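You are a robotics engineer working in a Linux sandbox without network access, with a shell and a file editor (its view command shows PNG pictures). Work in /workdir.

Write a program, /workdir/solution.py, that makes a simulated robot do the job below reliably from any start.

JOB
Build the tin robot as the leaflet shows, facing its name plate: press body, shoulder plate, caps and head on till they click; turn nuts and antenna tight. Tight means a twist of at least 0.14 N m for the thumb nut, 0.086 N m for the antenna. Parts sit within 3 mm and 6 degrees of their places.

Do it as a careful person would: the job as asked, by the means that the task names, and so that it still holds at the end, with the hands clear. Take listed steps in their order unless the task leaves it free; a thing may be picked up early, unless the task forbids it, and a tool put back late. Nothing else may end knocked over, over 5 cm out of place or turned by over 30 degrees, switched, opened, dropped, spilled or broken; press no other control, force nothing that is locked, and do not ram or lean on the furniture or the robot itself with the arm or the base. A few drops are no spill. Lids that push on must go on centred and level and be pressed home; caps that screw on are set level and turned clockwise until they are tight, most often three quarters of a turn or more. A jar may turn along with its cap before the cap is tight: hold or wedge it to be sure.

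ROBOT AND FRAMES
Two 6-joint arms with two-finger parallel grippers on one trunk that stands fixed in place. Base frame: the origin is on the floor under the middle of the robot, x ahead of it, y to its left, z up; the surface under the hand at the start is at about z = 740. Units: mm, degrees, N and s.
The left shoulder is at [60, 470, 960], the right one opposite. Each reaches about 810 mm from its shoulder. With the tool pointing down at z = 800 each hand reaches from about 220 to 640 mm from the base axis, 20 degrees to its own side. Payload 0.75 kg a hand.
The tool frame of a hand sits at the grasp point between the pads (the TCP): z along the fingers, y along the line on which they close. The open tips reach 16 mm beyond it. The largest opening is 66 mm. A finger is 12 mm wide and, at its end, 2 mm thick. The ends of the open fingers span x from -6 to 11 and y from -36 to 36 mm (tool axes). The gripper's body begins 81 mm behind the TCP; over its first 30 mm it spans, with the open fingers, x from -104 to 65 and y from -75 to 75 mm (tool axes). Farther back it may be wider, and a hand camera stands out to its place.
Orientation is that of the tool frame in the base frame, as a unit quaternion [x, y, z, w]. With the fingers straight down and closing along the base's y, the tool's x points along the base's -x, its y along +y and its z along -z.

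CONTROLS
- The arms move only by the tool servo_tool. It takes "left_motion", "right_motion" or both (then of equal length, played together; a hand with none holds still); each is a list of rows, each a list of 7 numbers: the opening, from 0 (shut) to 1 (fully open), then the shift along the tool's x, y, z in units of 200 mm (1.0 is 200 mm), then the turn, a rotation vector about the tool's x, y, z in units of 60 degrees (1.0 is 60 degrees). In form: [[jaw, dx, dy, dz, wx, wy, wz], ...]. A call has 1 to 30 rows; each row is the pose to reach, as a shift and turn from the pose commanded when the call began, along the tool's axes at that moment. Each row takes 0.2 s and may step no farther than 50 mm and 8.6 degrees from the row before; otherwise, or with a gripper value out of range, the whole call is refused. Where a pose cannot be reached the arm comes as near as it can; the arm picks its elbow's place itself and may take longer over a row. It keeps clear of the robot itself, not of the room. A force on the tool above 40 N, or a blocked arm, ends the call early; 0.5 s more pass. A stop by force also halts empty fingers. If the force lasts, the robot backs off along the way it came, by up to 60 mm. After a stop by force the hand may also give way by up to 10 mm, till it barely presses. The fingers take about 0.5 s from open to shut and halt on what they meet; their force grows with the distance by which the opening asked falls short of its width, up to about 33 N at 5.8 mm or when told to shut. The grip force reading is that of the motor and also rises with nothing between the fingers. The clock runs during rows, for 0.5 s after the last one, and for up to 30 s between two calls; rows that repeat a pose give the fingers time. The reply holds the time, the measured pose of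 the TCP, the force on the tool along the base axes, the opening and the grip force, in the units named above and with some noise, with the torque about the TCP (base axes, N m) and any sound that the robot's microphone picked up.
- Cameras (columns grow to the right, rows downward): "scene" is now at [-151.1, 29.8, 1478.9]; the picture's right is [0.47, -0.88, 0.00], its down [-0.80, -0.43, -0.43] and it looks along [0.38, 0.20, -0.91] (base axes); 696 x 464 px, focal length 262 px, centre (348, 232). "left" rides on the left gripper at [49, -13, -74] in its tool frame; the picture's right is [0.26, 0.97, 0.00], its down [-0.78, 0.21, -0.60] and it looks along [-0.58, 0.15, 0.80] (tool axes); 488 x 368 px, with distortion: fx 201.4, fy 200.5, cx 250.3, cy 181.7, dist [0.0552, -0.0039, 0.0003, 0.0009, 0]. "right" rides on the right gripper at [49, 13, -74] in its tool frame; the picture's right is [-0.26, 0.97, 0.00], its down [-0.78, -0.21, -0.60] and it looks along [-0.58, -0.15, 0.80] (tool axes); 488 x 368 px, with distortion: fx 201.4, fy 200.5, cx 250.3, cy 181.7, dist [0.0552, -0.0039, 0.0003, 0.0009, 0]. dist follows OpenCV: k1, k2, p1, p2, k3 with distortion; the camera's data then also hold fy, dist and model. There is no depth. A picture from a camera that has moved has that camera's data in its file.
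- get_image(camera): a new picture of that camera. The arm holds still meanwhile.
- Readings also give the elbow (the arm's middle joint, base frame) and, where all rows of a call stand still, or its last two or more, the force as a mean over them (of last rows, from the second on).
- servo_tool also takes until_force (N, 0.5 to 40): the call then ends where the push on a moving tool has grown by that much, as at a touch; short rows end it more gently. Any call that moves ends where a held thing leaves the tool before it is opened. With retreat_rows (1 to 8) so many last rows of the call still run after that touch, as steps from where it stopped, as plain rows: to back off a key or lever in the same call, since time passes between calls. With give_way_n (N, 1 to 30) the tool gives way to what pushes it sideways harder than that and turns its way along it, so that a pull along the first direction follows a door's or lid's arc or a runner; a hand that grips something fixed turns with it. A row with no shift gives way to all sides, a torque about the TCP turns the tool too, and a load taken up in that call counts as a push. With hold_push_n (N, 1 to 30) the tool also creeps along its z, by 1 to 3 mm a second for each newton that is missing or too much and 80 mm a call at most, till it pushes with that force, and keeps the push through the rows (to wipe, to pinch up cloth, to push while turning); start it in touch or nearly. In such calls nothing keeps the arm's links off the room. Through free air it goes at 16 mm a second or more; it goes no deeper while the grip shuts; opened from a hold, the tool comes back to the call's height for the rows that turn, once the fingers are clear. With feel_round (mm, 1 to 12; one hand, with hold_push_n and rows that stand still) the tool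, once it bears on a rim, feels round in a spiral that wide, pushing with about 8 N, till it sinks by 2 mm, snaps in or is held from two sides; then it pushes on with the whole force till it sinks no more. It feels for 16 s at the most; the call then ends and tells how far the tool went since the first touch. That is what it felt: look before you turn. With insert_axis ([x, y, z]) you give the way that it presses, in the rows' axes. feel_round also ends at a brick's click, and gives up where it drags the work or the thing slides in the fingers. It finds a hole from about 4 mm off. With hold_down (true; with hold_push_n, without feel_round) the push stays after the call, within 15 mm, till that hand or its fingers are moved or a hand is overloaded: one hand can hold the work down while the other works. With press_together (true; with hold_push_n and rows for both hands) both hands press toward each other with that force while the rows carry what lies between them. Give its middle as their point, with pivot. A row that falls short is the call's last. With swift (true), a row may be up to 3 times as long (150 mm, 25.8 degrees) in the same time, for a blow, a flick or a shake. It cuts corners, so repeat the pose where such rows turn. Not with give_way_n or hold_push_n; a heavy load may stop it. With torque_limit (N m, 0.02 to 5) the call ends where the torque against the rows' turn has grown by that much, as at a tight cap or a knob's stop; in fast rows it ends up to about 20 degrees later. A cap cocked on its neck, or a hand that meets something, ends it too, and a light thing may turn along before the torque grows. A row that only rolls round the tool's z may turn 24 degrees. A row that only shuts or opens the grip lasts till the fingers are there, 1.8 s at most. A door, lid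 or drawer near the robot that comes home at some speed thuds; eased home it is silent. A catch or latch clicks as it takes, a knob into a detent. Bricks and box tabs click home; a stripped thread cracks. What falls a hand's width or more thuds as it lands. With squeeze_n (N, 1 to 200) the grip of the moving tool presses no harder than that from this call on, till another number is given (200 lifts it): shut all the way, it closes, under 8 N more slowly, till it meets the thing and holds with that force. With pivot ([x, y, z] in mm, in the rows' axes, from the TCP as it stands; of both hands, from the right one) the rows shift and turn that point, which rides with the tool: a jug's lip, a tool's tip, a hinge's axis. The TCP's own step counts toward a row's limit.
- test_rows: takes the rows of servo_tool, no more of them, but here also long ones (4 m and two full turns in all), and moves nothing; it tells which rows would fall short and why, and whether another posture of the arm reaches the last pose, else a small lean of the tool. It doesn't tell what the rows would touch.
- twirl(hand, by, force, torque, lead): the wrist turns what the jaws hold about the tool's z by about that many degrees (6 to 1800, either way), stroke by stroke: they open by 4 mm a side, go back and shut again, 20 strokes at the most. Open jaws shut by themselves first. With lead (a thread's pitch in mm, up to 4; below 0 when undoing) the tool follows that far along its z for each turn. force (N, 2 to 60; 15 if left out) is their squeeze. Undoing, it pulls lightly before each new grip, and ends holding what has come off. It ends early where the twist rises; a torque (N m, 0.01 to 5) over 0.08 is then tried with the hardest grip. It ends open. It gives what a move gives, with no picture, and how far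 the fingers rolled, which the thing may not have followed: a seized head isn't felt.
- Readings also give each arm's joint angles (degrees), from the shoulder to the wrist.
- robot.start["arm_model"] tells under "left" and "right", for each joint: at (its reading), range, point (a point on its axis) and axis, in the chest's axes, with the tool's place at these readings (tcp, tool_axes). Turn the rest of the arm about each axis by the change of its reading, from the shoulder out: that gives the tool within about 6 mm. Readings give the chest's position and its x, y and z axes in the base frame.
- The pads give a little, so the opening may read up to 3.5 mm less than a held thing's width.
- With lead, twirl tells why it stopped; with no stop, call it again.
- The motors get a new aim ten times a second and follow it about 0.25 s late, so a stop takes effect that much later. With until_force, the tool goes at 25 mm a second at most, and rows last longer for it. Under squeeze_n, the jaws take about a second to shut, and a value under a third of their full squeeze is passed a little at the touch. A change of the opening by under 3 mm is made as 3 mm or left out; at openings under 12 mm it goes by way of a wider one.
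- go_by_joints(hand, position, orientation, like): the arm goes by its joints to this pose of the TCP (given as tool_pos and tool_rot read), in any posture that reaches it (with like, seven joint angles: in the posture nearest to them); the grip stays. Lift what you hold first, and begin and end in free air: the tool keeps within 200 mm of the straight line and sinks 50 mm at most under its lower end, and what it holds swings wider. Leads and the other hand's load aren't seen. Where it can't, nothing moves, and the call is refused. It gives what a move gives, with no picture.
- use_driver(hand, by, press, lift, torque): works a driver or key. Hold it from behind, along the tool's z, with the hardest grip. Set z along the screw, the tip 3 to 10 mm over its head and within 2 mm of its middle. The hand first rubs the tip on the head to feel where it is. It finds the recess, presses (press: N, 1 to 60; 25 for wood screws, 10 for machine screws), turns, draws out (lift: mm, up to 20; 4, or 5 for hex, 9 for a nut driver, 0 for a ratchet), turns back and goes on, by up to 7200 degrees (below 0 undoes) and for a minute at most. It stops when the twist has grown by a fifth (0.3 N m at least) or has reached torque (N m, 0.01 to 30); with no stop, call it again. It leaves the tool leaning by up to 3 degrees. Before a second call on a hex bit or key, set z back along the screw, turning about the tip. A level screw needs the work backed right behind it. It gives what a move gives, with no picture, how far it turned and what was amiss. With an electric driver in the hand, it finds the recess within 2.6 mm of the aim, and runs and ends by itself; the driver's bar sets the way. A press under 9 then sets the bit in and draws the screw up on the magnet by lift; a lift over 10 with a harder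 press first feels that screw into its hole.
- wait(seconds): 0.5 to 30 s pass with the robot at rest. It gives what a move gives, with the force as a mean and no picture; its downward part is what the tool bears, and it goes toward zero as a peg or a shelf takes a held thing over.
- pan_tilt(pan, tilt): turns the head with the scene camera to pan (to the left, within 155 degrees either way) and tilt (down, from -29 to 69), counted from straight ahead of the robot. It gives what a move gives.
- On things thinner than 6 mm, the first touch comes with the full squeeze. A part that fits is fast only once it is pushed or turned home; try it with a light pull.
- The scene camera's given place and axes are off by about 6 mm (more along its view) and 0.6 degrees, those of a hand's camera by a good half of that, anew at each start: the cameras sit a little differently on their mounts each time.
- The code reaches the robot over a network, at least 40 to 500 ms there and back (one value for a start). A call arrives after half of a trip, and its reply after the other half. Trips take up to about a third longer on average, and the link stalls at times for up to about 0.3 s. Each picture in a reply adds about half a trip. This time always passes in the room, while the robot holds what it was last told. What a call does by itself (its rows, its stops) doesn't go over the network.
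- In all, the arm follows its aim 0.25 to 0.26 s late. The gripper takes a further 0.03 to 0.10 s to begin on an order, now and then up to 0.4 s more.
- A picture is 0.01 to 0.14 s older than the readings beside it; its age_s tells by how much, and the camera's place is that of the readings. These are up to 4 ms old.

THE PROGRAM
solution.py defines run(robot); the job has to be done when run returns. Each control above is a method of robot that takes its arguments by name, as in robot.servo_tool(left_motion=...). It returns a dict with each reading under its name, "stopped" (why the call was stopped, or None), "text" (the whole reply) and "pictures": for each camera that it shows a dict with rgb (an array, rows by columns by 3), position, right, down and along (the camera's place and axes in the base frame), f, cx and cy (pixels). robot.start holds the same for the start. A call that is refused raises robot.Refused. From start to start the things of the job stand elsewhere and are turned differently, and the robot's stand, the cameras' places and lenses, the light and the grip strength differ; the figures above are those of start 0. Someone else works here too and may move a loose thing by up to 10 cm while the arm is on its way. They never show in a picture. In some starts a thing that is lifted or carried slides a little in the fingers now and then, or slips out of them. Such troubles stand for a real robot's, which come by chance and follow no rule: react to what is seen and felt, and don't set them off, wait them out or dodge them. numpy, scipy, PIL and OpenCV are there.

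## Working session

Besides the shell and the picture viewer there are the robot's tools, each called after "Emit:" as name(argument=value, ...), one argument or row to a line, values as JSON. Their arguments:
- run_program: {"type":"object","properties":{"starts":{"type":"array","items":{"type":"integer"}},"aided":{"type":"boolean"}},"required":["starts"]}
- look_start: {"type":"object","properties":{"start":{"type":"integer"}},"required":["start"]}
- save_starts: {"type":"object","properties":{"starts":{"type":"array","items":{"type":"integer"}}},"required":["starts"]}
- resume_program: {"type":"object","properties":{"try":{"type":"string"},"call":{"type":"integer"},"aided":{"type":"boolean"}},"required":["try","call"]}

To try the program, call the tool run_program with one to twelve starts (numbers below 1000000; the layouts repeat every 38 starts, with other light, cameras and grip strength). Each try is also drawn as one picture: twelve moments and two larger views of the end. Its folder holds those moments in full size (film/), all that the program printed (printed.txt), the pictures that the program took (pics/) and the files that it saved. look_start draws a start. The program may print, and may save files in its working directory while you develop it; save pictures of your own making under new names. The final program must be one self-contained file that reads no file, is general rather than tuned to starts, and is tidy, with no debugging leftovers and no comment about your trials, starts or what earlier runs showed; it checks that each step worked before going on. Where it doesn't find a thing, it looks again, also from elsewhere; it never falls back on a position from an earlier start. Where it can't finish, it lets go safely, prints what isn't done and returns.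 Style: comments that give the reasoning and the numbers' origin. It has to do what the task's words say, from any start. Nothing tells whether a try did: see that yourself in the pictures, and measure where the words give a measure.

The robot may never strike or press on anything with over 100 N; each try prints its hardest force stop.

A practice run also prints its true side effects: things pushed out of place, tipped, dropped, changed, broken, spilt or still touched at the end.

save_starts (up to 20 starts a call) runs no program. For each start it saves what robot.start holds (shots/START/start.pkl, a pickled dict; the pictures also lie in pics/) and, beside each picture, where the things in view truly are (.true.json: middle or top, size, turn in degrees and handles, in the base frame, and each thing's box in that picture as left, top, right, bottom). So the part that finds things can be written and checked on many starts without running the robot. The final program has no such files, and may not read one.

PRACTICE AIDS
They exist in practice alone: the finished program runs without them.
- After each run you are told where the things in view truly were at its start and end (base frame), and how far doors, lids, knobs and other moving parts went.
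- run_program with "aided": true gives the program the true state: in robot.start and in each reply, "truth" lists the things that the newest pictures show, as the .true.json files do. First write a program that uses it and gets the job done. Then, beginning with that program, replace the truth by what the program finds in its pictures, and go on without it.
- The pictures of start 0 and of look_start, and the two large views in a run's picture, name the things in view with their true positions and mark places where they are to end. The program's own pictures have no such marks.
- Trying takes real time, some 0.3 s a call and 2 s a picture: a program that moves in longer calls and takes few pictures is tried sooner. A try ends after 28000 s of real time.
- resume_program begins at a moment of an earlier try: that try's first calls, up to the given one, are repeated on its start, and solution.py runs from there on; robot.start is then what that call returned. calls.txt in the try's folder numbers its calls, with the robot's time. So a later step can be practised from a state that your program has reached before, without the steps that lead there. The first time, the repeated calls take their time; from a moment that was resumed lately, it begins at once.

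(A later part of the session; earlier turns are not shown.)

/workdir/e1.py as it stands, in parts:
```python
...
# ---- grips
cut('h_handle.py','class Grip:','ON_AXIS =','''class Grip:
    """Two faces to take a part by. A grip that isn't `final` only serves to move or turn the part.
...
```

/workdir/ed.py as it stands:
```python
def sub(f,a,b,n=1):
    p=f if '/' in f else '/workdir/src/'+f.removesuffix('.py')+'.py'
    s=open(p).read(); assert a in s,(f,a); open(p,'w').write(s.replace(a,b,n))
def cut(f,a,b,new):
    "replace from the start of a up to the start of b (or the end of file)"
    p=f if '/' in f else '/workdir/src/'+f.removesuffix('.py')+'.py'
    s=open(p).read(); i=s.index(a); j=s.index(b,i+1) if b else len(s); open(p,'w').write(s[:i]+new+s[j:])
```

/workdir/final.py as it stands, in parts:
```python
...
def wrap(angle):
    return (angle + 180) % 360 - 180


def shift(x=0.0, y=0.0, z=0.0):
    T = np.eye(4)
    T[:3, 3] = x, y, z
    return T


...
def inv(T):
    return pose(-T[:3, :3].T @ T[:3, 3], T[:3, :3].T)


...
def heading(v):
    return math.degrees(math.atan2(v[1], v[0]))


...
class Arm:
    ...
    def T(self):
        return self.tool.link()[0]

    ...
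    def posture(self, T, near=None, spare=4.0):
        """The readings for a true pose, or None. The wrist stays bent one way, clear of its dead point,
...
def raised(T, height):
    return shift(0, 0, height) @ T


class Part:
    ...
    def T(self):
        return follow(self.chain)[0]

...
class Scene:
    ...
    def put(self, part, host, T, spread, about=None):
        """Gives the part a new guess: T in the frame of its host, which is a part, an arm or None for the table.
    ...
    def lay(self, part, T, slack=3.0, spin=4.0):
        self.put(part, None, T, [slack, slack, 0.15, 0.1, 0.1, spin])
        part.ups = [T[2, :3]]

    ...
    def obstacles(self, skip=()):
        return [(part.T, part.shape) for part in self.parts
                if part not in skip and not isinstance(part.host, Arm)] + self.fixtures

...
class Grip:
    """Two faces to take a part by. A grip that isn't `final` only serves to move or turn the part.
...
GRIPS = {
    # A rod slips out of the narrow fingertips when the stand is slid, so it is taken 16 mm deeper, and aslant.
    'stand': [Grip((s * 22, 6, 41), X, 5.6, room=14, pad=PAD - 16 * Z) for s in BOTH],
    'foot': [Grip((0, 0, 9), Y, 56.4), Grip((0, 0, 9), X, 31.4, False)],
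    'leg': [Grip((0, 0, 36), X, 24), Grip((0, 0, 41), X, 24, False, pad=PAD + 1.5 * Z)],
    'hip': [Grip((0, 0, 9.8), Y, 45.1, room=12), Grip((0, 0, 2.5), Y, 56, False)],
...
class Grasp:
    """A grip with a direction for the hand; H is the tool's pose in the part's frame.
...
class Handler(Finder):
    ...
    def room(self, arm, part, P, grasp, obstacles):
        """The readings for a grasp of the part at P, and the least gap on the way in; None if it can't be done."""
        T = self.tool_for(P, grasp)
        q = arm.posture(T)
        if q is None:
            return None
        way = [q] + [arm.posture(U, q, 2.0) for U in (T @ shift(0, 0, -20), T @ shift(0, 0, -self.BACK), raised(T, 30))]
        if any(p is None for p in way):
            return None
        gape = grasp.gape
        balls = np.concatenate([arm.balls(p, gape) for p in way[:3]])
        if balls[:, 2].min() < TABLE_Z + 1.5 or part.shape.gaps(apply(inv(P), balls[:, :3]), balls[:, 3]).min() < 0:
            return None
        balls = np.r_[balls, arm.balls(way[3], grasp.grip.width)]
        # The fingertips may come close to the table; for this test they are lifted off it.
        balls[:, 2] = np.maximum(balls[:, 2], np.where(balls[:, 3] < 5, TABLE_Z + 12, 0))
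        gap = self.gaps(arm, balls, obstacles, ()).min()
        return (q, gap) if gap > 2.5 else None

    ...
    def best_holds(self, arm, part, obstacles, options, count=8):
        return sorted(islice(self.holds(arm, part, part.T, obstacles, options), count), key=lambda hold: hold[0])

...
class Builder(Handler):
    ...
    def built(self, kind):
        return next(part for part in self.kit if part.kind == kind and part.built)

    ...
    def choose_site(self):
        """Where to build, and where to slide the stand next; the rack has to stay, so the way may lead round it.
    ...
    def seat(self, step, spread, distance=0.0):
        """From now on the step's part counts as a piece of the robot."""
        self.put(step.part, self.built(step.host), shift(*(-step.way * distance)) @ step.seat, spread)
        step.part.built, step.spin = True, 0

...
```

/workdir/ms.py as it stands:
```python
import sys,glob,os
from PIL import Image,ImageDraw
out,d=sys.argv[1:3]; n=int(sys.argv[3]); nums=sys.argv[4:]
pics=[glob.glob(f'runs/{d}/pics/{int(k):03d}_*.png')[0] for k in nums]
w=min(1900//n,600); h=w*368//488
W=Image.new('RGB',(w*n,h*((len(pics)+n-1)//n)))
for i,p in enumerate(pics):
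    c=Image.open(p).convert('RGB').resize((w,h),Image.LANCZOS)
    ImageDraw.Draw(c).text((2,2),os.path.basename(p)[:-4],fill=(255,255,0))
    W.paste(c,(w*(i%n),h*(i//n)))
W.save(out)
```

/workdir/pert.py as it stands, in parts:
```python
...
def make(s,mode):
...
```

```bash
cd /workdir && ls runs/089_start239/pics/*.png | xargs -n1 basename | sort -n | awk -F_ '$1>=270 && $1<=720 {printf "%s ", $0}' | sed 's/.png//g; s/_left/l/g; s/_right/r/g; s/_scene/S/g'
```

```text
272l 276l 278l 285l 289l 296l 297S 300S 302l 306l 308l 315l 323l 324S 326l 334l 335S 337l 341l 343l 347l 348r 352l 353r 357l 363l 370l 376l 383l 389l 396l 402l 412l 413S 414S 418S 421l 423l 425l 427l 429l 431l 433l 438l 440l 443l 444r 447l 448r 452l 459l 465l 472l 478l 487l 496l 497S 499l 503l 505l 511l 515l 522l 523S 526S 528l 530l 532l 536l 538l 542l 543r 546l 547r 551l 558l 564l 570l 577l 583l 589l 595l 605l 606S 610l 614l 616l 622l 624l 628l 630l 633l 634r 637l 638r 647l 648r 650S 653l 657l 660l 663l 664r 670l 671r 674l 675r 677S 681l 685l 688r 690l 693l 694r 696l 697r 699l 700r 706l 707r 710l 711r 713S 717l 
```

```bash
cd /workdir && python ms.py m1.png 089_start239 6 272 276 278 285 289 296 302 306 308 315 323 326 334 337 341 412 421 423 425 427 429 431 433 438 440 443 452 478 487 496 499 503 505 511 515 522 528 530 532 536 538 542
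```

```text
(no output)
```

View /workdir/m1.png

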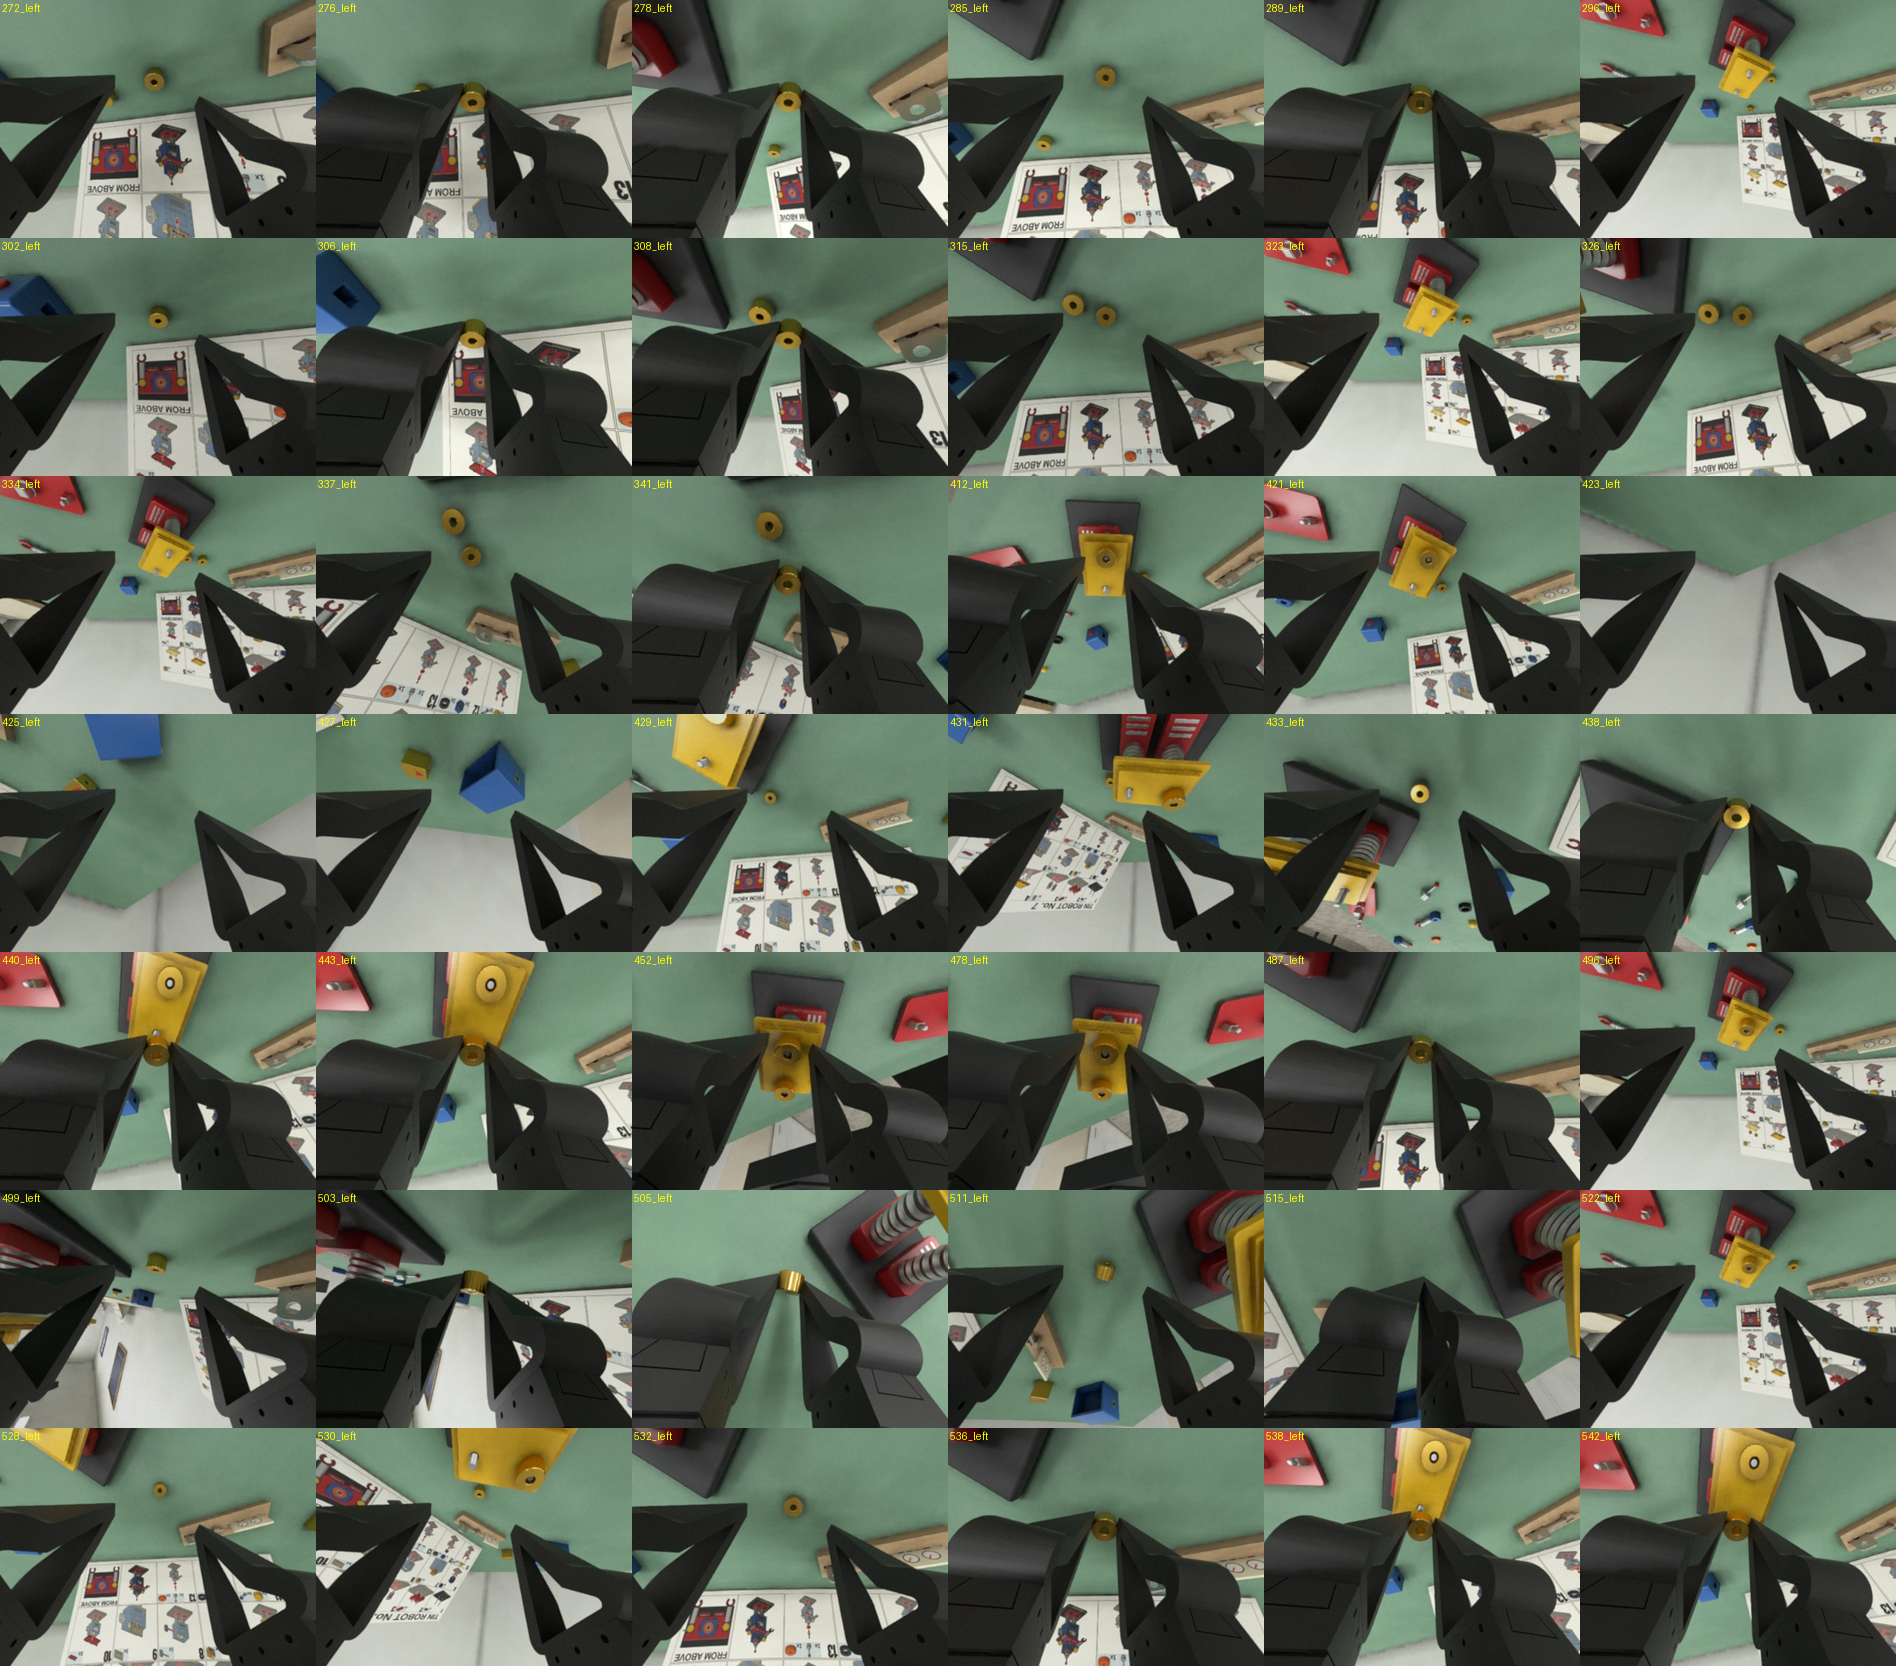

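```bash
cd /workdir && cp -r src src_bak16 && cp final.py fallback4.py && python - <<'E'
from ed import *
sub('h_handle','''        way = [q] + [arm.posture(U, q, 2.0) for U in (T @ shift(0, 0, -20), T @ shift(0, 0, -self.BACK), raised(T, 30))]
''','''        lifted = raised(T, 0 if part.built and part.kind == 'key' else 30)      # The key in the body only moves sideways.
        way = [q] + [arm.posture(U, q, 2.0) for U in (T @ shift(0, 0, -20), T @ shift(0, 0, -self.BACK), lifted)]
''')
E
cat > hv2.py <<'E'
from pert import *
extras={'a':Grip((8,0,-2),Y,3.8,False),'b':Grip((8,0,3),Y,3.8,False)}
for s in map(int,sys.argv[1:]):
    try: sc=make(s,0)
    except Exception as e: print(s,'no layout'); continue
    st=sc.built('stand'); site=sc.choose_site()[0]
    if np.linalg.norm(site-st.T[:2,3])>=25: sc.lay(st,shift(*(site-st.T[:2,3]))@st.T)
    for step in sc.steps:
        step.part=next(p for p in sc.kit if p.kind==step.kind and not p.built); sc.seat(step,[.1]*6); step.done=True
    k=sc.steps[9]; p=k.part; o=[]
    for d in (2.5,):
        sc.seat(k,[.1]*6,d); sc.put(p,p.host,inv(p.host.T)@shift(0,0,-2.5)@p.T,[.1]*6)
        obs=sc.obstacles([p,p.host])
        for name,grips in (('old',GRIPS['key'][:2]),('a',[extras['a']]),('b',[extras['b']])):
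            GRIPS['key']+=extras.values()
            opts=[Grasp(g,sp,t,room=10) for g in grips for sp in (0,180) for t in [*range(-50,51,10),-55,-45,45,55]]
            for a in sc.arms[:1]:
                h=sc.best_holds(a,p,obs,opts); o.append('%s %s %s'%(name,a.side[0],sorted({abs(g.tilt) for c,g in h})[:1]))
            del GRIPS['key'][-2:]
    dd=st.T[:3,3]-sc.left.linkage.shoulder
    print(s,'r%d rel%d'%(np.hypot(*dd[:2]),wrap(heading(st.T[:3,0])-heading(dd))),' | '.join(o),flush=True)
E
(timeout 500 python hv2.py $(seq 0 18) > o1.txt 2>&1 &) ; timeout 500 python hv2.py $(seq 19 37) > o2.txt 2>&1; sleep 15; cat o1.txt o2.txt
```

```text
0 r474 rel83 old l [30] | a l [20] | b l [30]
1 r480 rel-141 old l [30] | a l [20] | b l [30]
2 r390 rel-55 old l [30] | a l [20] | b l [30]
3 r402 rel-4 old l [] | a l [20] | b l []
4 r456 rel126 old l [30] | a l [20] | b l [30]
5 r450 rel-50 old l [] | a l [20] | b l []
6 r403 rel27 old l [30] | a l [20] | b l [30]
7 r446 rel-60 old l [30] | a l [20] | b l [30]
8 r512 rel-139 old l [30] | a l [20] | b l [30]
9 r388 rel8 old l [] | a l [20] | b l []
10 r412 rel-51 old l [30] | a l [20] | b l [30]
11 r438 rel-55 old l [30] | a l [20] | b l [30]
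12 r404 rel-15 old l [] | a l [20] | b l []
13 no layout
14 r438 rel136 old l [30] | a l [20] | b l [30]
15 no layout
16 r349 rel34 old l [30] | a l [20] | b l [30]
17 r412 rel-163 old l [30] | a l [20] | b l [30]
18 r428 rel-45 old l [] | a l [20] | b l [30]
19 r434 rel-51 old l [30] | a l [20] | b l [30]
20 r484 rel-135 old l [30] | a l [20] | b l [30]
21 no layout
22 r390 rel18 old l [30] | a l [20] | b l [30]
23 r384 rel-62 old l [30] | a l [20] | b l [30]
24 r460 rel-35 old l [] | a l [] | b l []
25 r384 rel-51 old l [30] | a l [20] | b l [30]
26 r418 rel-140 old l [30] | a l [20] | b l [30]
27 r390 rel-100 old l [30] | a l [20] | b l [30]
28 r390 rel166 old l [30] | a l [20] | b l [30]
29 r436 rel-53 old l [30] | a l [20] | b l [30]
30 r466 rel136 old l [30] | a l [20] | b l [30]
31 r448 rel-51 old l [] | a l [20] | b l []
32 r438 rel-145 old l [30] | a l [20] | b l [30]
33 r456 rel33 old l [] | a l [] | b l []
34 no layout
35 r414 rel-52 old l [30] | a l [20] | b l [30]
36 r422 rel98 old l [30] | a l [20] | b l [30]
37 r426 rel-124 old l [30] | a l [20] | b l [30]
```

```bash
cd /workdir && md5sum solution.py final.py fallback4.py && wc -l solution.py && diff -r src src_bak16; ls runs | tail -30
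```

```text
ed80b5e914574035746ec7dd4e599af6  solution.py
ed80b5e914574035746ec7dd4e599af6  final.py
ed80b5e914574035746ec7dd4e599af6  fallback4.py
3263 solution.py
diff -r src/h_handle.py src_bak16/h_handle.py
98,99c98
<         lifted = raised(T, 0 if part.built and part.kind == 'key' else 30)      # The key in the body only moves sideways.
<         way = [q] + [arm.posture(U, q, 2.0) for U in (T @ shift(0, 0, -20), T @ shift(0, 0, -self.BACK), lifted)]
---
>         way = [q] + [arm.posture(U, q, 2.0) for U in (T @ shift(0, 0, -20), T @ shift(0, 0, -self.BACK), raised(T, 30))]
081_start218
081_start219
081_start220
082_start221
082_start222
082_start223
082_start224
082_start225
082_start226
082_start227
082_start228
083_start224
084_start224
085_start224
086_start224
087_start224
088_start224
089_start229
089_start230
089_start231
089_start232
089_start233
089_start234
089_start235
089_start236
089_start237
089_start238
089_start239
089_start240
090_start236
```

```bash
cd /workdir && grep -n -i -E "trial|start [0-9]|earlier run|debug|truth|TODO|XXX|open\(|pickle|imwrite|np\.save|\.load\(" solution.py | head -30; wc -c solution.py; wc -l src/*.py; sed -n 1,60p solution.py
```

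```text
1319:            others = np.r_[arm.other.balls(), moved(arm.other.T, self.load(arm.other))]
1330:        load, opening = self.load(arm), max(arm.opening, arm.jaw)
1377:        balls = np.r_[arm.balls(goal, max(arm.opening, jaw)), moved(arm.tool.at(goal)[0], self.load(arm))]
1415:                                + [moved(worker.T, self.load(worker))])
2309:        height = TABLE_Z + 30 + max(self.load(arm)[:, 2].max(), 16)
175902 solution.py
   232 src/a_geom.py
   148 src/b_parts.py
   364 src/c_vision.py
   111 src/d_kin.py
   252 src/e_arm.py
   334 src/f_scene.py
   487 src/g_find.py
   523 src/h_handle.py
   655 src/i_build.py
   209 src/j_job.py
  3315 total
"""Builds the tin robot on its stand, as the leaflet shows it.

The scene camera finds what lies on the table, and the hands' cameras fit each part's shape to it.
The left hand takes the parts in the leaflet's order, regrasping them where they lie the wrong way,
and sets them on while the right hand's camera watches from the side, since the arms' readings are
some millimetres and degrees off. Each press has to click, each thread has to reach its torque, and
each part has to be seen in its place; a step that fails is taken up again from a fresh look.
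"""

import math
from contextlib import suppress
from copy import copy
from functools import cache, cached_property
from itertools import islice, product

import cv2
import numpy as np
from scipy import ndimage
from scipy.spatial import ConvexHull
from scipy.spatial.distance import cdist
from scipy.spatial.transform import Rotation

# ---------------------------------------------------------------------------
# Poses: 4 x 4 matrices in mm; angles in degrees unless a name says otherwise.
# ---------------------------------------------------------------------------

X, Y, Z = np.eye(3)
RAD = math.pi / 180


def unit(v):
    return np.asarray(v, float) / (np.linalg.norm(v) + 1e-12)


def wrap(angle):
    return (angle + 180) % 360 - 180


def shift(x=0.0, y=0.0, z=0.0):
    T = np.eye(4)
    T[:3, 3] = x, y, z
    return T


def turn(axis, angle):
    T = np.eye(4)
    T[:3, :3] = cv2.Rodrigues(unit(axis) * (angle * RAD))[0]
    return T


def pose(position, axes):
    T = np.eye(4)
    T[:3, :3] = axes[:3, :3]
    T[:3, 3] = position
    return T


def inv(T):
    return pose(-T[:3, :3].T @ T[:3, 3], T[:3, :3].T)
```

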